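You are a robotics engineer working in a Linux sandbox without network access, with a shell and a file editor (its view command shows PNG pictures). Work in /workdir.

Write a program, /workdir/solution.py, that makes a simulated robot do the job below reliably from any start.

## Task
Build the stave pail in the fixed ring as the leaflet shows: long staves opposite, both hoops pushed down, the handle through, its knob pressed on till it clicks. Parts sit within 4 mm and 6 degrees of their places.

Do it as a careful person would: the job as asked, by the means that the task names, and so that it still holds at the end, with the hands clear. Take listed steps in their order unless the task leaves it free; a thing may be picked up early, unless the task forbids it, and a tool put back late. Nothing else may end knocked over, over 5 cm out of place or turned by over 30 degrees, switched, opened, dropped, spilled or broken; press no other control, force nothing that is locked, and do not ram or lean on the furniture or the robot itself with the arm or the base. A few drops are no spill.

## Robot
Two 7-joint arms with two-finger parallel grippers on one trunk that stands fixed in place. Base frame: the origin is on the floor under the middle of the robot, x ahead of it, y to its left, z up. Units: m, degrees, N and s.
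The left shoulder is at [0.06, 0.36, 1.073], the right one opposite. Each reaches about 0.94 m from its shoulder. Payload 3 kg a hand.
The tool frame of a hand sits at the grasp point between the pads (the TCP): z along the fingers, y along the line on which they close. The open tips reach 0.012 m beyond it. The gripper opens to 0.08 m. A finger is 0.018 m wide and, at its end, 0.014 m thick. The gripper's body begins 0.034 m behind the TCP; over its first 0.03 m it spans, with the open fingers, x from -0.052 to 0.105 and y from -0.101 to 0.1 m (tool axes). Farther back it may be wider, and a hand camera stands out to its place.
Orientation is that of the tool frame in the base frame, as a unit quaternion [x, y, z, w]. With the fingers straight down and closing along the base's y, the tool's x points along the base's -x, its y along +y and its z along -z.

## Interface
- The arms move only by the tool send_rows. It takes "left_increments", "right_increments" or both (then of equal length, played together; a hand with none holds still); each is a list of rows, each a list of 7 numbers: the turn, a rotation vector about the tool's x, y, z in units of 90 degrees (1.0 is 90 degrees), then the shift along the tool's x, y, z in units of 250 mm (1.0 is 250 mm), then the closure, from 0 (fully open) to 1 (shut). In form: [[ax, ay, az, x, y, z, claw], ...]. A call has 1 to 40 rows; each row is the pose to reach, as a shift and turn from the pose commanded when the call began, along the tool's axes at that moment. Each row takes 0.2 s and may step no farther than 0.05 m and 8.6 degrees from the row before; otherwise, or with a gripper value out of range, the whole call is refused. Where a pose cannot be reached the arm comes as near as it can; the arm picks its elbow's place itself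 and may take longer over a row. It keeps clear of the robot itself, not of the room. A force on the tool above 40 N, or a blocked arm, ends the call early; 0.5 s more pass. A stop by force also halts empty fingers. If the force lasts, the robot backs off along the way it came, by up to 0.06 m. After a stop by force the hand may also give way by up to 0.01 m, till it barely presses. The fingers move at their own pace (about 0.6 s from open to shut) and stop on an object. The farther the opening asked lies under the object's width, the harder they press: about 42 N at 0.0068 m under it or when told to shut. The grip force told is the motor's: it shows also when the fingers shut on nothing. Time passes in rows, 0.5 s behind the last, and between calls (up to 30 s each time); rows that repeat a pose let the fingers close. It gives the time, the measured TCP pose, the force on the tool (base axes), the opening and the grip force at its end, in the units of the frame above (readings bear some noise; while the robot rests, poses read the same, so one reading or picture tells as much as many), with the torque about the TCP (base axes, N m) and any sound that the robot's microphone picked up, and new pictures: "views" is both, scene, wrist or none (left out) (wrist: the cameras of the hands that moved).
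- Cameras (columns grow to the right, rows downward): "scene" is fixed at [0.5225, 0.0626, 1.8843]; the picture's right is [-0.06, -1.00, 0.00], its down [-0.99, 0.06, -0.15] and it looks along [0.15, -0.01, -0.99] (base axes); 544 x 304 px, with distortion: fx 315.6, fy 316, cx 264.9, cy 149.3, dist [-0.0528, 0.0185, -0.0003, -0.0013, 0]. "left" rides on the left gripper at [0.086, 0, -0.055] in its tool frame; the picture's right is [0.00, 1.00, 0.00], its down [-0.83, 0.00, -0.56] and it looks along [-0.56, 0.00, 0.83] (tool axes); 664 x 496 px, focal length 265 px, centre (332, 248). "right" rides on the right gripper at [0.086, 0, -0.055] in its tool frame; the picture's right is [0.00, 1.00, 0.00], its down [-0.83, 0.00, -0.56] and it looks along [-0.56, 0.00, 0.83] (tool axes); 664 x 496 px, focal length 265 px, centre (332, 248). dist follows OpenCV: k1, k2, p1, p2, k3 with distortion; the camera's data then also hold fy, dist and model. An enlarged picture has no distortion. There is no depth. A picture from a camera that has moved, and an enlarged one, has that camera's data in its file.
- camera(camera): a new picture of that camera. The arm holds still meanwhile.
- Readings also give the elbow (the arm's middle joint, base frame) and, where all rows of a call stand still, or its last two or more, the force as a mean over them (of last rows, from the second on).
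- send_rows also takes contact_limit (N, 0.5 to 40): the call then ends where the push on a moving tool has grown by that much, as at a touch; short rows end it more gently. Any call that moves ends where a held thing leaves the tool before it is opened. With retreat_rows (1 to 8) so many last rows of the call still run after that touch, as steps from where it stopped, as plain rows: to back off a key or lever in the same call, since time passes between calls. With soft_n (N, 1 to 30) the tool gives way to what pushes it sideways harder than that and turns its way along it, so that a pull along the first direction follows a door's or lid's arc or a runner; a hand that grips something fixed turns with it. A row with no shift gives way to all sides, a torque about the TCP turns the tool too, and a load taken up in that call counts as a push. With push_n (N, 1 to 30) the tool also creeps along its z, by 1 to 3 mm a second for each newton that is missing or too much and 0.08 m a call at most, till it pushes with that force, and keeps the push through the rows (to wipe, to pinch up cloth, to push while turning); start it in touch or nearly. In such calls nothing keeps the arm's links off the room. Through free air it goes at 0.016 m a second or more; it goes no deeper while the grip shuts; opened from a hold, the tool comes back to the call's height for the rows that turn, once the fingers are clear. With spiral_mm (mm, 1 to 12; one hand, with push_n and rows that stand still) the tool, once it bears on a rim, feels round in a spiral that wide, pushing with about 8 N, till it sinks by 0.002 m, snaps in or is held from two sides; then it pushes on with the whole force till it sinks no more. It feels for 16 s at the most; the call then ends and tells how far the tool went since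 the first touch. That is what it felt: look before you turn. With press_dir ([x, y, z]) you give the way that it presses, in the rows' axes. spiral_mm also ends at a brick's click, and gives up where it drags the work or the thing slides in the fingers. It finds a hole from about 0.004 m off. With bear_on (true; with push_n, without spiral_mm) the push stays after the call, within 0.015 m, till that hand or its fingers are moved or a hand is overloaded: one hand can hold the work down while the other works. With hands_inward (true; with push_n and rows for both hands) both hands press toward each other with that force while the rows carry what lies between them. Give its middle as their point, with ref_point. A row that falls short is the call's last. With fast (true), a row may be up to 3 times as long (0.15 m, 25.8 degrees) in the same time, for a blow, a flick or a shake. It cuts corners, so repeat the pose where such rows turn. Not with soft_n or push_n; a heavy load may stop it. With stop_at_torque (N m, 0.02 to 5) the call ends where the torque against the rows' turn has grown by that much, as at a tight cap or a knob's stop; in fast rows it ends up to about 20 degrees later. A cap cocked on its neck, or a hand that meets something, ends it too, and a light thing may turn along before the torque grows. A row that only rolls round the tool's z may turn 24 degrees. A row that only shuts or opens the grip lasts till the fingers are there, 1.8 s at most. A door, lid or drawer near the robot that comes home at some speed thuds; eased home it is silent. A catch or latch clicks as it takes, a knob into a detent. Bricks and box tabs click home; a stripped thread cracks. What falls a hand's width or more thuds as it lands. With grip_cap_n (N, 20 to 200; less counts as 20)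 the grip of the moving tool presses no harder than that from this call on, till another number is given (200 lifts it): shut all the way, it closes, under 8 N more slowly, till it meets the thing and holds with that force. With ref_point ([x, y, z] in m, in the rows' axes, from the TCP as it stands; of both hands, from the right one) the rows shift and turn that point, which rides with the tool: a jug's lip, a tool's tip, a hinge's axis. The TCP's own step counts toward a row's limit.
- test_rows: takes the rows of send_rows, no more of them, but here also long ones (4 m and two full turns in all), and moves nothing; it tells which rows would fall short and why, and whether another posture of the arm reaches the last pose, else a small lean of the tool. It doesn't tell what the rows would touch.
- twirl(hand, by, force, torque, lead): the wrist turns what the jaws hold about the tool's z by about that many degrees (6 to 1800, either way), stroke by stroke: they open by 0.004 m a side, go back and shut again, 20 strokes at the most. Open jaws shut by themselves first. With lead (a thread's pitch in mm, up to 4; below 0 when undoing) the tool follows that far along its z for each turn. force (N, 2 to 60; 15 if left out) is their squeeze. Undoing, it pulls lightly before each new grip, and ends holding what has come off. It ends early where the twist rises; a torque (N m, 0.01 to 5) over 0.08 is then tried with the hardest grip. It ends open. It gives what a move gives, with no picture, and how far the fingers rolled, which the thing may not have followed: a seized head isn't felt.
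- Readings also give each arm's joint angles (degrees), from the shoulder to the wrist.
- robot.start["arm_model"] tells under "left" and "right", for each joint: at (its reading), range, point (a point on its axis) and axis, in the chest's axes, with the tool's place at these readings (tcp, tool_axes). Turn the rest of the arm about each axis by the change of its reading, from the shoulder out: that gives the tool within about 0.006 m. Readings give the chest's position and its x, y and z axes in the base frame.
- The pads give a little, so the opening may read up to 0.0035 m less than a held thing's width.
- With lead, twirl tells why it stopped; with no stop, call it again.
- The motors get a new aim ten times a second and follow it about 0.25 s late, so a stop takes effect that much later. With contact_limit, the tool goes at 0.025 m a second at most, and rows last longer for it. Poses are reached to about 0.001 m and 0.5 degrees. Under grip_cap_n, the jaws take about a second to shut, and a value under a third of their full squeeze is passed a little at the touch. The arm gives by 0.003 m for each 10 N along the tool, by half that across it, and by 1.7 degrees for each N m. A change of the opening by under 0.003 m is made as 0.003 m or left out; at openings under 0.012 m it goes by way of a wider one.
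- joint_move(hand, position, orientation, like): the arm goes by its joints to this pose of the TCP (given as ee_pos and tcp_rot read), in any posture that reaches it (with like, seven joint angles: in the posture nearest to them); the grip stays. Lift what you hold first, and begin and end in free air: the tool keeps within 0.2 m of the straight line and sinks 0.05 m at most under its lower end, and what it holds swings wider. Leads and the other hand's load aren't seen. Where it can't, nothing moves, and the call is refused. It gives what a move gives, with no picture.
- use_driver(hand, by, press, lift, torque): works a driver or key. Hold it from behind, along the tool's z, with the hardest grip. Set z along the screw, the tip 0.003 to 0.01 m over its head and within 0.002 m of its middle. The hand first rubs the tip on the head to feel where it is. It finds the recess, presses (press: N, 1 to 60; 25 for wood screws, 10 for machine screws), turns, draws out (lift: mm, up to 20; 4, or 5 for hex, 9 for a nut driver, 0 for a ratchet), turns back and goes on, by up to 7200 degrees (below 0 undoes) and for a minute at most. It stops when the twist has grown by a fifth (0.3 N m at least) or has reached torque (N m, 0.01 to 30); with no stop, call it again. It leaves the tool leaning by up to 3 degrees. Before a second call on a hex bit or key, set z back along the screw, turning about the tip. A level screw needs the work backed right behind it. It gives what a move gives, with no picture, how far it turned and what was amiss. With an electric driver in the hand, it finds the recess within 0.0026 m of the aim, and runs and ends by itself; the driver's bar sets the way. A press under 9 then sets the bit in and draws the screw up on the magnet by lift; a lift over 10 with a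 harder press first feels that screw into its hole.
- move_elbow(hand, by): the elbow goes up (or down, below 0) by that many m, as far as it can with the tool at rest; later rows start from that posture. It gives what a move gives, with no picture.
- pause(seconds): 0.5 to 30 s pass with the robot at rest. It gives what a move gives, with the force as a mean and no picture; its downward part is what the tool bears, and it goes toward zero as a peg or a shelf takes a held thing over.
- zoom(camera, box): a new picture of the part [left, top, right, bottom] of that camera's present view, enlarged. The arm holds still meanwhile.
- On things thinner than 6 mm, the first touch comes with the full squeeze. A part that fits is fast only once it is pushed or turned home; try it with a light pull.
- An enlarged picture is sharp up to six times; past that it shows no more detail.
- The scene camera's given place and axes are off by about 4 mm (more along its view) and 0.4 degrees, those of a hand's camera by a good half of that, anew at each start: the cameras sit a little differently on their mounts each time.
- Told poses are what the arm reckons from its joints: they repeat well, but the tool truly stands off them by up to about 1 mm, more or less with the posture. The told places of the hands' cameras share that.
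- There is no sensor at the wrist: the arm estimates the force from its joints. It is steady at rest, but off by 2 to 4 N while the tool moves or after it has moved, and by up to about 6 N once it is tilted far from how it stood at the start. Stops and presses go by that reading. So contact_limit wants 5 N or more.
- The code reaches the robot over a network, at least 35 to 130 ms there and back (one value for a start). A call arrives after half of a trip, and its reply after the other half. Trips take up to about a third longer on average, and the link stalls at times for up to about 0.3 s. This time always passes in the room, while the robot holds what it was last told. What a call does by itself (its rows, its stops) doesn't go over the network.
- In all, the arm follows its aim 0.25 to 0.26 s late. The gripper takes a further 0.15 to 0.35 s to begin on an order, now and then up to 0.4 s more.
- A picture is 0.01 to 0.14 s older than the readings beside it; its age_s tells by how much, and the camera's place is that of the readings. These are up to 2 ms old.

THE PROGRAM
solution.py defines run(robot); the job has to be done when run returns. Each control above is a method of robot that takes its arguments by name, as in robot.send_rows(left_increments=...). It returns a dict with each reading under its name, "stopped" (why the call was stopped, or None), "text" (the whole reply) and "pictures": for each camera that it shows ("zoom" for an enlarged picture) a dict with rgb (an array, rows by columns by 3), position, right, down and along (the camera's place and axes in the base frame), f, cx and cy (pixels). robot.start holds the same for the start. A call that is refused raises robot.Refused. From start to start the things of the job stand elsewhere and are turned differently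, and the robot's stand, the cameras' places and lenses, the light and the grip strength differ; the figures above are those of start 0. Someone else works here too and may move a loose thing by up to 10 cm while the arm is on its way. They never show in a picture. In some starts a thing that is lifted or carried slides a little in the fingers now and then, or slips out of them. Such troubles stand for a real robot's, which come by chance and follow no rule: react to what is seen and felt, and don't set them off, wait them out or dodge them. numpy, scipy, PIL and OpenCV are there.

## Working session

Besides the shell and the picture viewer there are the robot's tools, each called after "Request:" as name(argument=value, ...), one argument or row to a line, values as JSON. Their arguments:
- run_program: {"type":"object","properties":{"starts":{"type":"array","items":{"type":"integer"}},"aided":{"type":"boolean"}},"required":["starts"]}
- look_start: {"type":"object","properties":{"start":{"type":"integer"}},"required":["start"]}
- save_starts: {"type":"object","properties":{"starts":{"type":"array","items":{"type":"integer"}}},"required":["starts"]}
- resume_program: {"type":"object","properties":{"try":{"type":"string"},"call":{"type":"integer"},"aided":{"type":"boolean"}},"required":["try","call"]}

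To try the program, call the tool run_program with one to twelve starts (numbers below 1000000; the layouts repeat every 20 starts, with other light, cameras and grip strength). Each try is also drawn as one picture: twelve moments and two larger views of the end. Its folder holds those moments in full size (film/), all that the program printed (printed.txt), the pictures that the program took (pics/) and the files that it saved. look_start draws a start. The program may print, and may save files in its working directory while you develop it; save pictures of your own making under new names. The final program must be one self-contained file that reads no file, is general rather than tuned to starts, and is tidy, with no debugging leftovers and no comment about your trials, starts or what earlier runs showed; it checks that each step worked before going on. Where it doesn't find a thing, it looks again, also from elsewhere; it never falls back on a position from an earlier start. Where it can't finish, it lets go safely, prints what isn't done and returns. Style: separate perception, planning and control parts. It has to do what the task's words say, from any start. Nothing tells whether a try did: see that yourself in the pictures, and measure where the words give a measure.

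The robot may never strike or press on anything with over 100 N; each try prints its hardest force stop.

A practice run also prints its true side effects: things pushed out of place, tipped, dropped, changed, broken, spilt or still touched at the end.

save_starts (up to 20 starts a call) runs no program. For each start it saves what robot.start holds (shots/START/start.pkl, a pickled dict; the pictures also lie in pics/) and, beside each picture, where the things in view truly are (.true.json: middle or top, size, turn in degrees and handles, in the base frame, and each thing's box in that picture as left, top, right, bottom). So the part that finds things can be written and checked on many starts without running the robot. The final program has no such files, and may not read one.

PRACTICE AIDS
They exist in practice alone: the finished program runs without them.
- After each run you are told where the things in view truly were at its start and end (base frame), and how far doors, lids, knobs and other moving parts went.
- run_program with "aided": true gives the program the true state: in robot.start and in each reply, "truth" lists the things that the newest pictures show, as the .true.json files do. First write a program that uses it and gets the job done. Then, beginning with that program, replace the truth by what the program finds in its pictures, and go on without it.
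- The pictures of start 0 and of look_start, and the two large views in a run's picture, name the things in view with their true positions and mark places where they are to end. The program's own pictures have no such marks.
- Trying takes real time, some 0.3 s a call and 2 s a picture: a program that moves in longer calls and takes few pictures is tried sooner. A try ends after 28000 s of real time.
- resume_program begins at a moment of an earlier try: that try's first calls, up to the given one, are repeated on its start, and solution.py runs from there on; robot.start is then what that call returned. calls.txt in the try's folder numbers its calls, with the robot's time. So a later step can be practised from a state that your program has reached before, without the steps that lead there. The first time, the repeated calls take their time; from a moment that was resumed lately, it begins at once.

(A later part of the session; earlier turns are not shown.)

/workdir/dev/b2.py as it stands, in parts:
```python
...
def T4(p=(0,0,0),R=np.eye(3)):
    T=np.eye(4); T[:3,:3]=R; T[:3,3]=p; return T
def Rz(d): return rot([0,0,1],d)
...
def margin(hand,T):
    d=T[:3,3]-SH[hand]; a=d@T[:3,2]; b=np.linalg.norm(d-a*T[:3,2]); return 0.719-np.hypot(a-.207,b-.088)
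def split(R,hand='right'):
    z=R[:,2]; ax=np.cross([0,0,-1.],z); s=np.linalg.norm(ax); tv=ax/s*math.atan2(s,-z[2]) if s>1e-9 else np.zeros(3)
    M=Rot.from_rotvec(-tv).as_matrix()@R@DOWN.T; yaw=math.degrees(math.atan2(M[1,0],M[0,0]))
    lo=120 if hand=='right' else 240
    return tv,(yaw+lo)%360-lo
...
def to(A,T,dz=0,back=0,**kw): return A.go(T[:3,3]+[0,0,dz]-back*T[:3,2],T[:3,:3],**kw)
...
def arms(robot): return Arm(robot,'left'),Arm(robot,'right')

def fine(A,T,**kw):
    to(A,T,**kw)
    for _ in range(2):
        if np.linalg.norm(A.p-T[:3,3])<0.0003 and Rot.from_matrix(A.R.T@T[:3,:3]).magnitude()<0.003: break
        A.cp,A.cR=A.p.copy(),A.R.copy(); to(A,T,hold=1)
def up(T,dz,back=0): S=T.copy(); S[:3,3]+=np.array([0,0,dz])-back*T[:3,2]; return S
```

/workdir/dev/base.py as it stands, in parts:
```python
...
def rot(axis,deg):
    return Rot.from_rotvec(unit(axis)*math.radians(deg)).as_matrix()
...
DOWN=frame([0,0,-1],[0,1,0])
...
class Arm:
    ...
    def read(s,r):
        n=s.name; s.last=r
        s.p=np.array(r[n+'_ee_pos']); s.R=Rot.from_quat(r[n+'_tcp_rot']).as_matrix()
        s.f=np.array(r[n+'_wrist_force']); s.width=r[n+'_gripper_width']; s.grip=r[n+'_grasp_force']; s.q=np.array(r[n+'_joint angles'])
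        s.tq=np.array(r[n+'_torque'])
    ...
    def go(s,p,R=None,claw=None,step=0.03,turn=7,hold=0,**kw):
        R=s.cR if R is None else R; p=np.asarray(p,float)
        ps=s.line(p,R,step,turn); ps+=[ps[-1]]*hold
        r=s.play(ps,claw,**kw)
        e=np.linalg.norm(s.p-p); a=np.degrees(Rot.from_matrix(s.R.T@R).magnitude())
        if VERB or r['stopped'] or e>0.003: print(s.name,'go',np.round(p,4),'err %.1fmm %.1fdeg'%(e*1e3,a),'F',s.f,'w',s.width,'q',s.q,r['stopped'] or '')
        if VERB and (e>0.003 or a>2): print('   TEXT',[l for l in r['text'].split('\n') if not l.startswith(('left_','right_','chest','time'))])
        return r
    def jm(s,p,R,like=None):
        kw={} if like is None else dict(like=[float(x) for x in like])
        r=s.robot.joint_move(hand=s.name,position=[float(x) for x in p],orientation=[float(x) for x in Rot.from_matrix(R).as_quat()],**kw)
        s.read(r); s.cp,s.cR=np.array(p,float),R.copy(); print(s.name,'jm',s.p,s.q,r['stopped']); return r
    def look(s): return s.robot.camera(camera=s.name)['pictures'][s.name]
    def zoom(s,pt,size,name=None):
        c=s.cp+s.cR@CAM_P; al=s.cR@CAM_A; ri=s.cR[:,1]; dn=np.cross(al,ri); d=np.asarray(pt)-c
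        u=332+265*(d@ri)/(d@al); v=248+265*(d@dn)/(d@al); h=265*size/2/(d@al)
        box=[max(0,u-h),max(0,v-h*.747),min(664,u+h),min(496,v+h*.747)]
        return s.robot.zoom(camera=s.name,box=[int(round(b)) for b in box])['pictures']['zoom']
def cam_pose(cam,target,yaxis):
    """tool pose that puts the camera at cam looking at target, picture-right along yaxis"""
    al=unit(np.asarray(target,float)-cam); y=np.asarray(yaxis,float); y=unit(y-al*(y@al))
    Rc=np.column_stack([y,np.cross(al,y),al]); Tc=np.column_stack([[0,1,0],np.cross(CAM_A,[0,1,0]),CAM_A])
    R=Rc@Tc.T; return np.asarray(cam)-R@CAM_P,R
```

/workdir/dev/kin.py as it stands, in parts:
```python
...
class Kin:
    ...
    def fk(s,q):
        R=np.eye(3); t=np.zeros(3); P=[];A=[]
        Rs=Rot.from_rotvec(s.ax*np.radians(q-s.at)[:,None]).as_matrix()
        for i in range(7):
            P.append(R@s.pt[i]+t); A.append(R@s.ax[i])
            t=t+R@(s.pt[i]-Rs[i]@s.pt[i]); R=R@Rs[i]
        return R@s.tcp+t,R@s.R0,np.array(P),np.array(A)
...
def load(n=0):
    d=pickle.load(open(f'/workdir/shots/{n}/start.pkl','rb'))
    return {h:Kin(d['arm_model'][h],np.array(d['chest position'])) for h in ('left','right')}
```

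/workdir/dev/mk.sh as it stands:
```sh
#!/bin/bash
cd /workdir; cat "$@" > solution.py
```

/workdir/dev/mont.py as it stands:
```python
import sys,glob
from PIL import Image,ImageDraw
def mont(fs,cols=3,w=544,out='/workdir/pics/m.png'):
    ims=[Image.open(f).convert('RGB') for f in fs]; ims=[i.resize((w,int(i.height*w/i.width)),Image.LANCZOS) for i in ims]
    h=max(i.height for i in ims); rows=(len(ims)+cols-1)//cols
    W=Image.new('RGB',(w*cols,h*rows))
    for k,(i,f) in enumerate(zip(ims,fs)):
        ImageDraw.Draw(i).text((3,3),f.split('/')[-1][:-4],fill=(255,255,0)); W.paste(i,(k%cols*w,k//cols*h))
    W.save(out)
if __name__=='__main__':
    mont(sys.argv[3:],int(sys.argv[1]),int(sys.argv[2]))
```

```bash
cd /workdir/dev; tail -1 ../runs/017_start1/calls.txt; cat > t8.py <<'E'
VERB=False
def snd(r): return [l for l in r['text'].split('\n') if not l.startswith(('left','right','chest','time'))]
def tru(r,*names): return [(t['name'],t['centre'],t['tilt'],t['yaw']) for t in r['truth'] if t['name'] in names]
def run(robot):
    L,A=arms(robot); tr={t['name']:t for t in robot.start['truth']}
    R=rot([1,0,0],-40)@Rz(90)@DOWN; print(R[:,2],R[:,0])
    P=T4([0.644,0.213,0.758]-0.003*R[:,2],R)
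    to(L,P,dz=0.12,claw=0.5,step=.045,turn=8); fine(L,up(P,.03)); L.zoom([0.644,0.2,0.758],0.1); to(L,P,step=0.015); to(L,P,claw=1); print(L.width,L.grip,L.q)
    to(L,P,dz=0.1,step=0.015); L.look()
    S=T4([0.811,0.172+0.011,0.919]-0.003*R[:,2],R)
    L.go(P[:3,3]+[0,0.15,0.17]); L.go(S[:3,3]+[0,0.19,0]); fine(L,T4(S[:3,3]+[0,0.165,0],R))
    p,Rc=cam_pose(np.array([0.62,0.02,1.04]),[0.81,0.17,0.92],[0.5,-1,0]); print(p,split(Rc),margin('right',T4(p,Rc)))
    A.go(p,Rc,step=.045,turn=8); A.zoom([0.81,0.17,0.92],0.1); print(tru(robot.camera(camera='right'),'pail handle','long stave'))
    for d in (0.15,0.13,0.04,0.02,0.002):
        L.go(S[:3,3]+[0,d,0],step=0.005,contact_limit=6); print(d,L.f,tru(robot.camera(camera='right'),'pail handle','long stave'))
    A.zoom([0.81,0.03,0.92],0.08)
    k=tr['handle knob']['centre']; K=T4([k[0],k[1],0.757],Rz(90)@DOWN)
    to(A,K,dz=0.12,claw=0.5,step=.045,turn=8); fine(A,up(K,.03)); A.zoom(k,0.06); to(A,K,step=0.015); to(A,K,claw=1); print(A.width)
    to(A,K,dz=0.12,step=0.015); A.zoom(A.cp,0.06)
    A.go([0.62,-0.05,1.0],rot([0,1,0],-90)@Rz(90)@DOWN); A.go([0.62,-0.05,1.05],rot([0,1,0],-130)@Rz(90)@DOWN); print(A.q)
    c=robot.start['pictures']['scene']; d=A.p-np.array(c['position']); u=c['cx']+c['f']*(d@c['right'])/(d@c['along']); v=c['cy']+c['f']*(d@c['down'])/(d@c['along'])
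    robot.zoom(camera='scene',box=[int(u-27),int(v-15),int(u+27),int(v+15)])
E
./mk.sh dev/base.py dev/b2.py dev/b3.py dev/t8.py
```

```text
331 543.1 s camera
```

Request:
resume_program(
  try="017_start1",
  call=331,
  aided=true,
)

```text
start 1: the program ran to its end; ended at 597 s after 41 calls; force stops 0; side effects: pail handle is still touched; picture: runs/018_start1/film.png
truly, at the start (base frame, m): long stave middle [0.854, -0.263, 0.843], turned -180.0 degrees; short stave middle [0.785, -0.18, 0.81], turned -180.0 degrees; short stave middle [0.785, -0.097, 0.81], turned -180.0 degrees; short stave middle [0.717, -0.263, 0.81], turned -180.0 degrees; short stave middle [0.717, -0.18, 0.81], turned -180.0 degrees; long stave middle [0.854, -0.097, 0.843], turned -180.0 degrees; short stave middle [0.717, -0.097, 0.81], turned -180.0 degrees; short stave middle [0.649, -0.263, 0.81], turned -180.0 degrees; short stave middle [0.649, -0.18, 0.81], turned -180.0 degrees; short stave middle [0.649, -0.097, 0.81], turned -180.0 degrees; broad hoop middle [0.87, 0.335, 0.749], turned -90.0 degrees; narrow hoop middle [0.688, 0.414, 0.746], turned -86.0 degrees; pail handle middle [0.644, 0.134, 0.758], turned 0.0 degrees; handle knob middle [0.671, 0.014, 0.75], turned -19.0 degrees; pail bottom middle [0.81, 0.1, 0.761], turned -90.0 degrees
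truly, at the end (base frame, m): long stave middle [0.811, 0.028, 0.85], turned -90.0 degrees; short stave middle [0.741, 0.123, 0.817], turned 162.0 degrees; short stave middle [0.741, 0.076, 0.817], turned -162.0 degrees; short stave middle [0.767, 0.16, 0.817], turned 126.0 degrees; short stave middle [0.768, 0.04, 0.817], turned -126.0 degrees; long stave middle [0.811, 0.172, 0.85], turned 90.0 degrees; short stave middle [0.88, 0.122, 0.817], turned 18.0 degrees; short stave middle [0.854, 0.159, 0.817], turned 54.0 degrees; short stave middle [0.88, 0.077, 0.817], turned -18.0 degrees; short stave middle [0.854, 0.04, 0.817], turned -54.0 degrees; broad hoop middle [0.81, 0.1, 0.792], turned -90.0 degrees; narrow hoop middle [0.811, 0.1, 0.853], turned -86.0 degrees; pail handle middle [0.812, 0.105, 0.92], turned -1.0 degrees; handle knob middle [0.671, 0.014, 0.75], turned -19.0 degrees; pail bottom middle [0.81, 0.1, 0.761], turned -90.0 degrees; leaflet middle [1.095, 0.192, 0.873], turned -84.0 degrees
-0.766 ] [-0.     -0.766   0.6428]
0.0209 41.8 [ 41.4  50.7 -39.6 108.7  87.9  67.   37.2]
[0.6697 0.064  0.9624] (array([ 0.9854, -1.3914,  0.    ]), 210.54688032853687) 0.19082135492506314
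['right hand out of reach, approached as far as the arm can: row 4 (row 4: joint 2, 5 at its end (1 is at the shoulder); short by 0.017 m and 7.0 degrees)']
right go [0.6697 0.064  0.9624] err 126.4mm 53.5deg F [ 0.2 -1.2  1.4] w 0.0283 q [ 123.6  -98.7  -95.5  125.6 -163.5   37.4  -58.8] 
[('long stave', [0.811, 0.028, 0.85], 0, -89.0), ('long stave', [0.811, 0.172, 0.85], 0, 89.0), ('pail handle', [0.812, 0.269, 0.92], 90, -1.0)]
0.15 [0.8 1.9 1.4] [('long stave', [0.811, 0.027, 0.85], 0, -89.0), ('long stave', [0.811, 0.17, 0.85], 2, 89.0), ('pail handle', [0.812, 0.254, 0.92], 90, -1.0)]
0.13 [-0.8  1.5  2.5] [('long stave', [0.811, 0.028, 0.85], 0, -89.0), ('long stave', [0.811, 0.169, 0.85], 2, 90.0), ('pail handle', [0.812, 0.234, 0.92], 90, -1.0)]
0.04 [0.9 0.  1.3] [('long stave', [0.811, 0.028, 0.85], 0, -89.0), ('long stave', [0.811, 0.17, 0.85], 1, 90.0), ('pail handle', [0.812, 0.143, 0.92], 90, -1.0)]
0.02 [ 1.5  2.1 -0.1] [('long stave', [0.811, 0.026, 0.85], 1, -90.0), ('long stave', [0.811, 0.171, 0.85], 0, 90.0), ('pail handle', [0.812, 0.123, 0.92], 90, -1.0)]
0.002 [0.3 0.9 1.4] [('long stave', [0.811, 0.027, 0.85], 1, -90.0), ('long stave', [0.811, 0.172, 0.85], 0, 90.0), ('pail handle', [0.812, 0.105, 0.92], 90, -1.0)]
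['right hand out of reach, approached as far as the arm can: row 1 (row 1: joint 1, 2 at its end (1 is at the shoulder); short by 0.003 m and 1.0 degrees)']
['right hand out of reach, approached as far as the arm can: row 2 (row 2: joint 1, 2 at its end (1 is at the shoulder); short by 0.011 m and 0.0 degrees)']
right go [0.671 0.014 0.757] err 21.7mm 0.5deg F [0.2 0.1 1.5] w 0.0403 q [163.5 -98.9 -91.9  78.9 -98.7  86.5 -26.9] 
['right hand out of reach, approached as far as the arm can: row 1 (row 1: joint 1, 2 at its end (1 is at the shoulder); short by 0.019 m and 0.0 degrees)']
right go [0.671 0.014 0.757] err 18.5mm 0.5deg F [-0.5  0.3  1.1] w 0.0 q [163.5 -99.1 -92.1  78.8 -98.8  86.2 -26.9] 
0.0
['right hand out of reach, approached as far as the arm can: row 4 (row 4: joint 1, 5 at its end (1 is at the shoulder); short by 0.006 m and 6.0 degrees)']
right go [ 0.62 -0.05  1.05] err 23.0mm 19.6deg F [ 0.9 -2.   0.9] w 0.0 q [ 163.6  -36.5 -124.7  133.8 -163.6  101.5   52.7] 
[ 163.6  -36.5 -124.7  133.8 -163.6  101.5   52.7]
```

```bash
cd /workdir/dev; grep -n "" ../runs/018_start1/calls.txt | sed -n '332,350p' | tr '\n' ';'; python3 - <<'E'
s=open('t8.py').read()
s=s.replace("cam_pose(np.array([0.62,0.02,1.04]),[0.81,0.17,0.92],[0.5,-1,0])","cam_pose(np.array([0.60,0.0,1.04]),[0.81,0.17,0.92],[-0.6,0.8,0])")
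s=s.replace("    A.go([0.62,-0.05,1.0],rot([0,1,0],-90)@Rz(90)@DOWN); A.go([0.62,-0.05,1.05],rot([0,1,0],-130)@Rz(90)@DOWN); print(A.q)\n","    A.go([0.7,-0.1,0.97],rot([1,0,0],90)@Rz(90)@DOWN); print(A.q); A.zoom(A.cp,0.06)\n    A.go([0.7,-0.1,1.0],rot([1,0,0],130)@Rz(90)@DOWN); print(A.q)\n")
s+="    t=A.last['time']; A.jm([0.5,-0.45,1.05],DOWN,[0,-15,0,138,0,57,-10]); print(A.last['time']-t,A.last['text'][-300:])\n"
open('t8.py','w').write(s)
E
./mk.sh dev/base.py dev/b2.py dev/b3.py dev/t8.py
```

```text
332:332 547.0 s send_rows;333:333 548.5 s send_rows;334:334 549.5 s send_rows;335:335 550.4 s send_rows;336:336 550.4 s zoom;337:337 551.7 s send_rows;338:338 552.9 s send_rows;339:339 555.6 s send_rows;340:340 555.6 s camera;341:341 557.4 s send_rows;342:342 559.3 s send_rows;343:343 560.2 s send_rows;344:344 561.3 s send_rows;345:345 562.2 s send_rows;346:346 568.9 s send_rows;347:347 570.4 s send_rows;348:348 570.5 s zoom;349:349 570.5 s camera;350:350 571.9 s send_rows;
```

Request:
resume_program(
  try="017_start1",
  call=331,
  aided=true,
)

```text
start 1: the program ran to its end; ended at 596 s after 42 calls; force stops 0; side effects: pail handle is still touched; pail knob is still touched; picture: runs/019_start1/film.png
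truly, at the start (base frame, m): long stave middle [0.854, -0.263, 0.843], turned -180.0 degrees; short stave middle [0.785, -0.18, 0.81], turned -180.0 degrees; short stave middle [0.785, -0.097, 0.81], turned -180.0 degrees; short stave middle [0.717, -0.263, 0.81], turned -180.0 degrees; short stave middle [0.717, -0.18, 0.81], turned -180.0 degrees; long stave middle [0.854, -0.097, 0.843], turned -180.0 degrees; short stave middle [0.717, -0.097, 0.81], turned -180.0 degrees; short stave middle [0.649, -0.263, 0.81], turned -180.0 degrees; short stave middle [0.649, -0.18, 0.81], turned -180.0 degrees; short stave middle [0.649, -0.097, 0.81], turned -180.0 degrees; broad hoop middle [0.87, 0.335, 0.749], turned -90.0 degrees; narrow hoop middle [0.688, 0.414, 0.746], turned -86.0 degrees; pail handle middle [0.644, 0.134, 0.758], turned 0.0 degrees; handle knob middle [0.671, 0.014, 0.75], turned -19.0 degrees; pail bottom middle [0.81, 0.1, 0.761], turned -90.0 degrees
truly, at the end (base frame, m): long stave middle [0.811, 0.028, 0.85], turned -90.0 degrees; short stave middle [0.741, 0.123, 0.817], turned 162.0 degrees; short stave middle [0.741, 0.077, 0.817], turned -162.0 degrees; short stave middle [0.767, 0.16, 0.817], turned 126.0 degrees; short stave middle [0.768, 0.04, 0.817], turned -126.0 degrees; long stave middle [0.811, 0.172, 0.85], turned 90.0 degrees; short stave middle [0.88, 0.122, 0.817], turned 18.0 degrees; short stave middle [0.854, 0.159, 0.817], turned 54.0 degrees; short stave middle [0.88, 0.077, 0.817], turned -18.0 degrees; short stave middle [0.854, 0.04, 0.817], turned -54.0 degrees; broad hoop middle [0.811, 0.1, 0.792], turned -90.0 degrees; narrow hoop middle [0.811, 0.1, 0.853], turned -86.0 degrees; pail handle middle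 [0.812, 0.105, 0.919], turned -1.0 degrees; handle knob middle [0.499, -0.45, 1.039], turned -107.0 degrees; pail bottom middle [0.81, 0.101, 0.761], turned -90.0 degrees; leaflet middle [1.095, 0.192, 0.873], turned -84.0 degrees
[ 0.     -0.6428 -0.766 ] [-0.     -0.766   0.6428]
0.0209 42.3 [ 41.1  50.7 -39.4 108.3  87.3  67.4  37.9]
[0.6797 0.0638 1.0387] (array([ 0.3569, -0.4268,  0.    ]), 38.416642670692795) 0.14391580664420534
[('long stave', [0.811, 0.028, 0.85], 0, -89.0), ('long stave', [0.811, 0.172, 0.85], 0, 89.0), ('pail handle', [0.811, 0.269, 0.918], 90, 1.0)]
0.15 [-0.5  0.9  1. ] [('long stave', [0.811, 0.028, 0.85], 0, -89.0), ('long stave', [0.811, 0.171, 0.85], 1, 89.0), ('pail handle', [0.811, 0.254, 0.919], 90, 1.0)]
0.13 [-0.9  0.2  0.7] [('long stave', [0.811, 0.028, 0.85], 0, -89.0), ('long stave', [0.811, 0.171, 0.85], 1, 89.0), ('pail handle', [0.811, 0.234, 0.919], 90, 1.0)]
0.04 [ 1.9 -0.3  0.4] [('long stave', [0.811, 0.028, 0.85], 0, -89.0), ('long stave', [0.811, 0.171, 0.85], 1, 89.0), ('pail handle', [0.812, 0.143, 0.919], 90, 0.0)]
0.02 [0.8 0.3 1.7] [('long stave', [0.811, 0.027, 0.85], 1, -89.0), ('long stave', [0.811, 0.172, 0.85], 0, 89.0), ('pail handle', [0.812, 0.124, 0.919], 90, -1.0)]
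0.002 [0.8 3.2 3.1] [('long stave', [0.811, 0.026, 0.85], 1, -90.0), ('long stave', [0.811, 0.171, 0.85], 1, 90.0), ('pail handle', [0.812, 0.105, 0.919], 90, -1.0)]
right go [0.671 0.014 0.757] err 4.3mm 1.8deg F [ 0.3 -0.4  5.9] w 0.0403 q [ 19.2  55.3  15.1  83.1 -18.9  42.4 -48.1] 
right go [0.671 0.014 0.757] err 4.9mm 1.3deg F [-2.3 -2.  13.6] w 0.0202 q [ 19.4  55.6  15.1  82.4 -18.8  43.4 -48. ] 
0.0202
right go [0.671 0.014 0.877] err 4.1mm 1.7deg F [0.  1.3 0. ] w 0.0202 q [ 17.3  45.4  18.4  82.2 -15.3  56.5 -50.7] 
[ -47.6   74.8   72.   102.3   34.5   44.1 -120. ]
[ -43.5   90.    70.6   92.4   57.    70.6 -138.9]
right jm [ 0.4996 -0.4495  1.0502] [ -6.  -15.6  -5.2 138.9  -2.   56.7 -10.1] None
5.699999999999932 orque: [0.04, 0.16, -0.08]
right_gripper_width: 0.0202
right_grasp_force: 42.1
right_joint angles: [-6.0, -15.6, -5.2, 138.9, -2.0, 56.7, -10.1]
right_elbow: [0.0533, -0.367, 1.3988]
chest position: [0.0001, 0.0002, 1.073]
chest axes: [[1.0, -0.0001, -0.0001], [0.0001, 1.0, 0.0], [0.0001, 0.0, 1.0]]
```

```bash
cd /workdir; ls runs/019_start1/pics/*.png | tr '\n' ' '; python3 dev/mont.py 3 600 $(ls runs/019_start1/pics/*zoom.png) $(ls runs/019_start1/pics/*left.png | tail -1)  $(ls runs/019_start1/pics/*right.png | tail -1)
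```

```text
runs/019_start1/pics/381_scene.png runs/019_start1/pics/386_zoom.png runs/019_start1/pics/390_left.png runs/019_start1/pics/397_zoom.png runs/019_start1/pics/398_right.png runs/019_start1/pics/400_right.png runs/019_start1/pics/402_right.png runs/019_start1/pics/404_right.png runs/019_start1/pics/407_right.png runs/019_start1/pics/409_right.png runs/019_start1/pics/410_zoom.png runs/019_start1/pics/415_zoom.png runs/019_start1/pics/419_zoom.png runs/019_start1/pics/421_zoom.png runs/019_start1/pics/423_zoom.png 
```

View /workdir/pics/m.png

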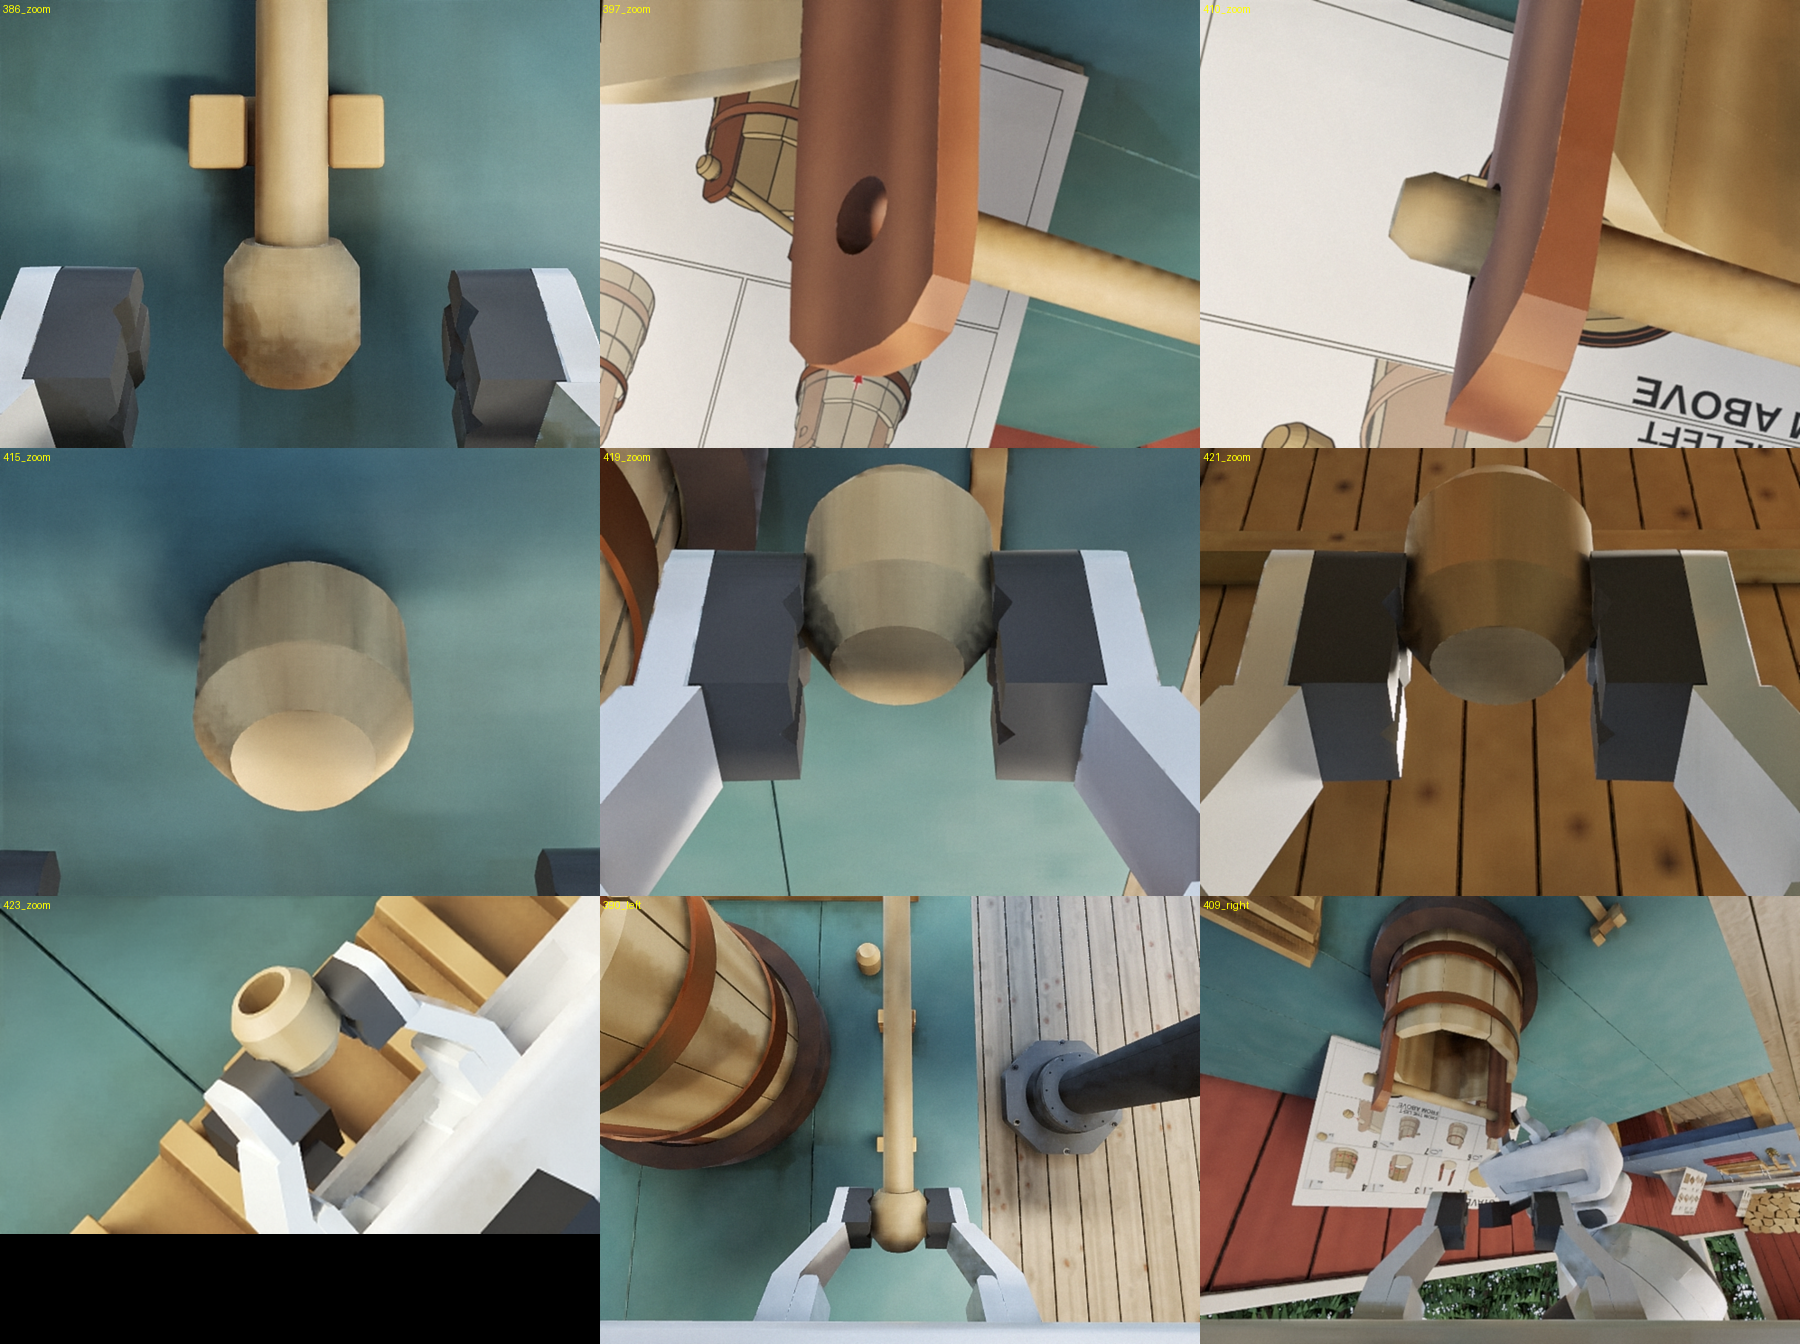

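```bash
cd /workdir/dev; python3 - <<'E'
import json,numpy as np
for i in range(20):
    T={t['name']:t for t in json.load(open(f'/workdir/shots/{i}/pics/000_scene.true.json'))['things']}
    k=T.get('handle knob'); print(i,k and (k['centre'][:2],round(np.hypot(k['centre'][0]-.81,k['centre'][1]-.1),3)),end='; ')
E
grep -n zoom ../runs/019_start1/calls.txt | tail -6
cat > t9.py <<'E'
VERB=False
def snd(r): return [l for l in r['text'].split('\n') if not l.startswith(('left','right','chest','time'))]
def tru(r,*names): return [(t['name'][-5:],t['centre'],t['tilt'],t['yaw']) for t in r['truth'] if t['name'] in names]
def run(robot):
    L,A=arms(robot)
    K=T4([0.671,0.014,0.757],Rz(31)@DOWN)
    A.go([0.62,-0.02,1.0],K[:3,:3]); to(A,K,dz=0.12,claw=0.5,step=.045,turn=8); fine(A,up(K,.03)); to(A,K,step=0.015); to(A,K,claw=1); print(A.width,A.f)
    to(A,K,dz=0.12,step=0.015)
    R=rot([1,0,0],90)@Rz(-90)@DOWN
    A.go([0.68,-0.08,0.98]); A.go([0.75,-0.1,0.95],R); print(A.q)
    S=T4([0.8115,0.015-0.017,0.9195],R); to(A,S,back=0.03); fine(A,up(S,0,0.008)); A.zoom(A.cp+[0,0.02,0],0.07)
    y0=L.p[1]
    for d in np.arange(0,0.03,0.002):
        r=to(A,S,back=-d,hold=2); L.read(r); print('d%.0f'%(d*1e3),'R',A.p[1],A.f,'L',round((L.p[1]-y0)*1e3,1),L.f,snd(r))
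        if L.p[1]-y0>0.0004: r=L.go(L.cp-[0,L.p[1]-y0,0],hold=2); print('   L',round((L.p[1]-y0)*1e3,1),L.f,snd(r))
        if snd(r) or A.f[1]<-33: break
    print(tru(robot.camera(camera='right'),'pail handle','long stave','handle knob')); A.zoom(A.cp+[0,0.02,0],0.07)
    A.go(A.p); L.go(L.p)
    A.go(A.cp,claw=0.5,hold=2); A.go(A.cp-[0,0.05,0]); L.go(L.cp,claw=0.5,hold=2); L.go(L.cp-0.06*L.cR[:,2]); A.zoom([0.81,0.02,0.92],0.07);  print(tru(robot.camera(camera='right'),'pail handle','long stave','handle knob'))
E
./mk.sh dev/base.py dev/b2.py dev/b3.py dev/t9.py
```

```text
0 ([0.674, -0.003], np.float64(0.171)); 1 ([0.671, 0.014], np.float64(0.163)); 2 ([0.639, -0.006], np.float64(0.201)); 3 ([0.693, -0.025], np.float64(0.171)); 4 ([0.681, 0.003], np.float64(0.161)); 5 ([0.603, 0.009], np.float64(0.226)); 6 ([0.599, -0.008], np.float64(0.237)); 7 ([0.63, 0.007], np.float64(0.203)); 8 ([0.659, -0.018], np.float64(0.192)); 9 ([0.63, -0.021], np.float64(0.217)); 10 ([0.641, -0.015], np.float64(0.204)); 11 ([0.726, -0.018], np.float64(0.145)); 12 ([0.636, 0.015], np.float64(0.194)); 13 ([0.694, 0.025], np.float64(0.138)); 14 ([0.628, -0.012], np.float64(0.214)); 15 ([0.597, 0.035], np.float64(0.223)); 16 ([0.632, -0.026], np.float64(0.218)); 17 ([0.724, -0.012], np.float64(0.141)); 18 ([0.675, 0.017], np.float64(0.158)); 19 ([0.696, -0.016], np.float64(0.163)); 347:347 564.5 s zoom
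359:359 574.6 s zoom
364:364 580.8 s zoom
368:368 585.5 s zoom
370:370 588.8 s zoom
372:372 590.6 s zoom
```

Request:
resume_program(
  try="019_start1",
  call=359,
  aided=true,
)

```text
start 1: the program ran to its end; ended at 625 s after 43 calls; force stops 0; side effects: none; picture: runs/020_start1/film.png
truly, at the start (base frame, m): long stave middle [0.854, -0.263, 0.843], turned -180.0 degrees; short stave middle [0.785, -0.18, 0.81], turned -180.0 degrees; short stave middle [0.785, -0.097, 0.81], turned -180.0 degrees; short stave middle [0.717, -0.263, 0.81], turned -180.0 degrees; short stave middle [0.717, -0.18, 0.81], turned -180.0 degrees; long stave middle [0.854, -0.097, 0.843], turned -180.0 degrees; short stave middle [0.717, -0.097, 0.81], turned -180.0 degrees; short stave middle [0.649, -0.263, 0.81], turned -180.0 degrees; short stave middle [0.649, -0.18, 0.81], turned -180.0 degrees; short stave middle [0.649, -0.097, 0.81], turned -180.0 degrees; broad hoop middle [0.87, 0.335, 0.749], turned -90.0 degrees; narrow hoop middle [0.688, 0.414, 0.746], turned -86.0 degrees; pail handle middle [0.644, 0.134, 0.758], turned 0.0 degrees; handle knob middle [0.671, 0.014, 0.75], turned -19.0 degrees; pail bottom middle [0.81, 0.1, 0.761], turned -90.0 degrees
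truly, at the end (base frame, m): long stave middle [0.812, 0.028, 0.85], turned -90.0 degrees; short stave middle [0.741, 0.123, 0.817], turned 162.0 degrees; short stave middle [0.741, 0.077, 0.817], turned -162.0 degrees; short stave middle [0.768, 0.16, 0.817], turned 126.0 degrees; short stave middle [0.768, 0.04, 0.817], turned -126.0 degrees; long stave middle [0.811, 0.171, 0.85], turned 90.0 degrees; short stave middle [0.88, 0.122, 0.817], turned 18.0 degrees; short stave middle [0.855, 0.159, 0.818], turned 54.0 degrees; short stave middle [0.881, 0.077, 0.818], turned -18.0 degrees; short stave middle [0.854, 0.041, 0.818], turned -54.0 degrees; broad hoop middle [0.811, 0.1, 0.792], turned -90.0 degrees; narrow hoop middle [0.811, 0.1, 0.853], turned -86.0 degrees; pail handle middle [0.813, 0.103, 0.919], turned 0.0 degrees; handle knob middle [0.813, 0.015, 0.919], turned -180.0 degrees; pail bottom middle [0.81, 0.1, 0.761], turned -90.0 degrees; leaflet middle [1.095, 0.192, 0.873], turned -84.0 degrees
0.0209 [1.  0.5 0.6]
[-14.5  53.3  27.1  84.3  76.1  73.8  46.8]
d0 R -0.0025 [-0.7  0.5  3.1] L 0.2 [1.2 0.2 0.7] []
d2 R -0.0003 [-0.6  0.8  3.1] L 0.2 [1.1 0.1 0.8] []
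d4 R 0.0023 [-0.3  0.8  2.8] L 0.1 [1.1 0.1 1. ] []
d6 R 0.0043 [-0.7  0.5  3.2] L 0.2 [1.4 0.3 0.9] []
d8 R 0.0061 [-0.2  0.1  3. ] L 0.3 [1.2 0.1 0.9] []
d10 R 0.0079 [-0.4  0.4  1.8] L 0.2 [1.2 0.  1. ] []
d12 R 0.0098 [-0.2 -0.9  1.8] L 0.4 [1.  0.1 0.3] []
   L 0.4 [1.  0.3 0.2] []
d14 R 0.011 [-0.1 -2.9  1.6] L 1.1 [1.  2.1 0. ] []
   L 0.1 [1.3 3.8 0.5] []
right go [0.8115 0.014  0.9195] err 3.0mm 0.3deg F [-0.2 -5.2  1.9] w 0.0209 q [ 1.4 74.2 27.  50.2 72.9 68.2 58.3] 
d16 R 0.0111 [-0.2 -5.2  1.9] L 1.3 [1.3 4.6 0.8] []
   L 0.5 [1.2 5.5 0.6] []
right go [0.8115 0.016  0.9195] err 3.2mm 0.4deg F [  0.1 -11.2   2. ] w 0.0209 q [ 1.8 74.7 26.9 49.2 72.6 68.4 58.7] 
d18 R 0.0131 [  0.1 -11.2   2. ] L 3.0 [ 0.6 11.2  0.2] []
left go [0.8111 0.1841 0.921 ] err 4.9mm 0.2deg F [ 0.3 12.8  1.9] w 0.0209 q [ 29.7  57.8 -42.2  68.1  77.4  80.1  66. ] 
   L 2.3 [ 0.3 12.8  1.9] []
right go [0.8115 0.018  0.9195] err 5.5mm 0.5deg F [ -0.1 -14.8   3.1] w 0.0209 q [ 1.9 74.8 26.8 48.9 72.6 68.3 58.8] 
d20 R 0.0128 [ -0.1 -14.8   3.1] L 3.2 [ 0.8 12.8  1.6] []
left go [0.8111 0.1809 0.921 ] err 7.3mm 0.4deg F [ 0.2 17.   2.8] w 0.0209 q [ 29.7  57.8 -42.1  68.   77.4  79.8  66.2] 
   L 1.5 [ 0.2 17.   2.8] []
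right go [0.8115 0.02   0.9195] err 7.6mm 0.4deg F [  0.5 -17.8   2.6] w 0.0209 q [ 2.  75.  26.8 48.6 72.5 68.3 58.9] 
d22 R 0.0129 [  0.5 -17.8   2.6] L 2.6 [ 0.3 16.6  3.1] []
left go [0.8111 0.1783 0.921 ] err 8.6mm 0.5deg F [ 0.3 18.1  0.7] w 0.0209 q [ 29.8  57.8 -42.   68.   77.3  79.6  66.5] 
   L 0.2 [ 0.3 18.1  0.7] ['heard: snap']
[('stave', [0.813, 0.028, 0.85], 1, -90.0), ('stave', [0.812, 0.172, 0.85], 0, 90.0), ('andle', [0.813, 0.106, 0.919], 90, 0.0), (' knob', [0.814, 0.018, 0.919], 90, -180.0)]
right go [0.8142 0.0129 0.9191] err 3.6mm 0.4deg F [ -1.9 -12.6   4. ] w 0.0209 q [ 1.8 75.3 26.7 47.9 72.1 69.1 59.3] 
left go [0.8126 0.1868 0.921 ] err 3.5mm 0.2deg F [1.1 0.1 1.4] w 0.0398 q [ 29.5  58.  -41.6  67.4  77.3  80.   66.3] 
[('stave', [0.812, 0.028, 0.85], 0, -90.0), ('stave', [0.811, 0.171, 0.85], 1, 90.0), ('andle', [0.813, 0.103, 0.919], 90, 0.0), (' knob', [0.813, 0.015, 0.919], 90, -180.0)]
```

```bash
cd /workdir; python3 - <<'E'
import sys; sys.path.insert(0,'dev')
from kin import *
for n in (0,3,7,12,19):
    K=load(n)
    for h,k in K.items():
        w=(k.pt[5]-k.tcp)@k.R0; best=0
        for q4 in np.arange(10,45,1.):
            q=k.at.copy(); q[3]=q4; P=k.fk(q)[2]; best=max(best,np.linalg.norm(P[5]-P[0]))
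        print(n,h,k.pt[0],np.round([-w[2],np.hypot(w[0],w[1]),best],4))
E
cat runs/019_start1/pics/386_zoom.json; echo; cat runs/019_start1/pics/390_left.json; echo; cat shots/0/pics/000_scene.json
```

```text
0 left [0.0601 0.36   1.073 ] [0.207  0.088  0.7193]
0 right [ 0.0601 -0.36    1.073 ] [0.207  0.088  0.7194]
3 left [0.0599 0.3599 1.0728] [0.207  0.088  0.7194]
3 right [ 0.0599 -0.3601  1.0728] [0.207  0.0881 0.7193]
7 left [0.0599 0.3602 1.073 ] [0.207  0.088  0.7193]
7 right [ 0.0599 -0.3598  1.073 ] [0.207  0.0881 0.7192]
12 left [0.0601 0.3601 1.0729] [0.207  0.0881 0.7194]
12 right [ 0.0601 -0.3599  1.0729] [0.207  0.088  0.7194]
19 left [0.0601 0.3602 1.0732] [0.2069 0.0881 0.7194]
19 right [ 0.0601 -0.3598  1.0732] [0.207  0.0881 0.7193]
{"position": [0.6443, 0.1842, 0.8864], "right": [-1.0, 0.0063, 0.0078], "down": [0.0054, 0.9949, -0.1015], "along": [-0.0084, -0.1014, -0.9949], "f": 846.7, "cx": 332.0, "cy": 58.1, "age_s": 0.092}
{"position": [0.6446, 0.1845, 0.9566], "right": [-1.0, 0.0065, 0.008], "down": [0.0057, 0.9948, -0.1017], "along": [-0.0086, -0.1017, -0.9948], "f": 265.2, "cx": 332.0, "cy": 248.0, "age_s": 0.099}
{"position": [0.5225, 0.0626, 1.8843], "right": [-0.0558, -0.9984, 0.0], "down": [-0.9865, 0.0551, -0.1541], "along": [0.1538, -0.0086, -0.9881], "f": 315.6, "cx": 264.9, "cy": 149.3, "fy": 316.0, "dist": [-0.0528, 0.0185, -0.0003, -0.0013, 0], "model": "radial", "age_s": 0.109}
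```

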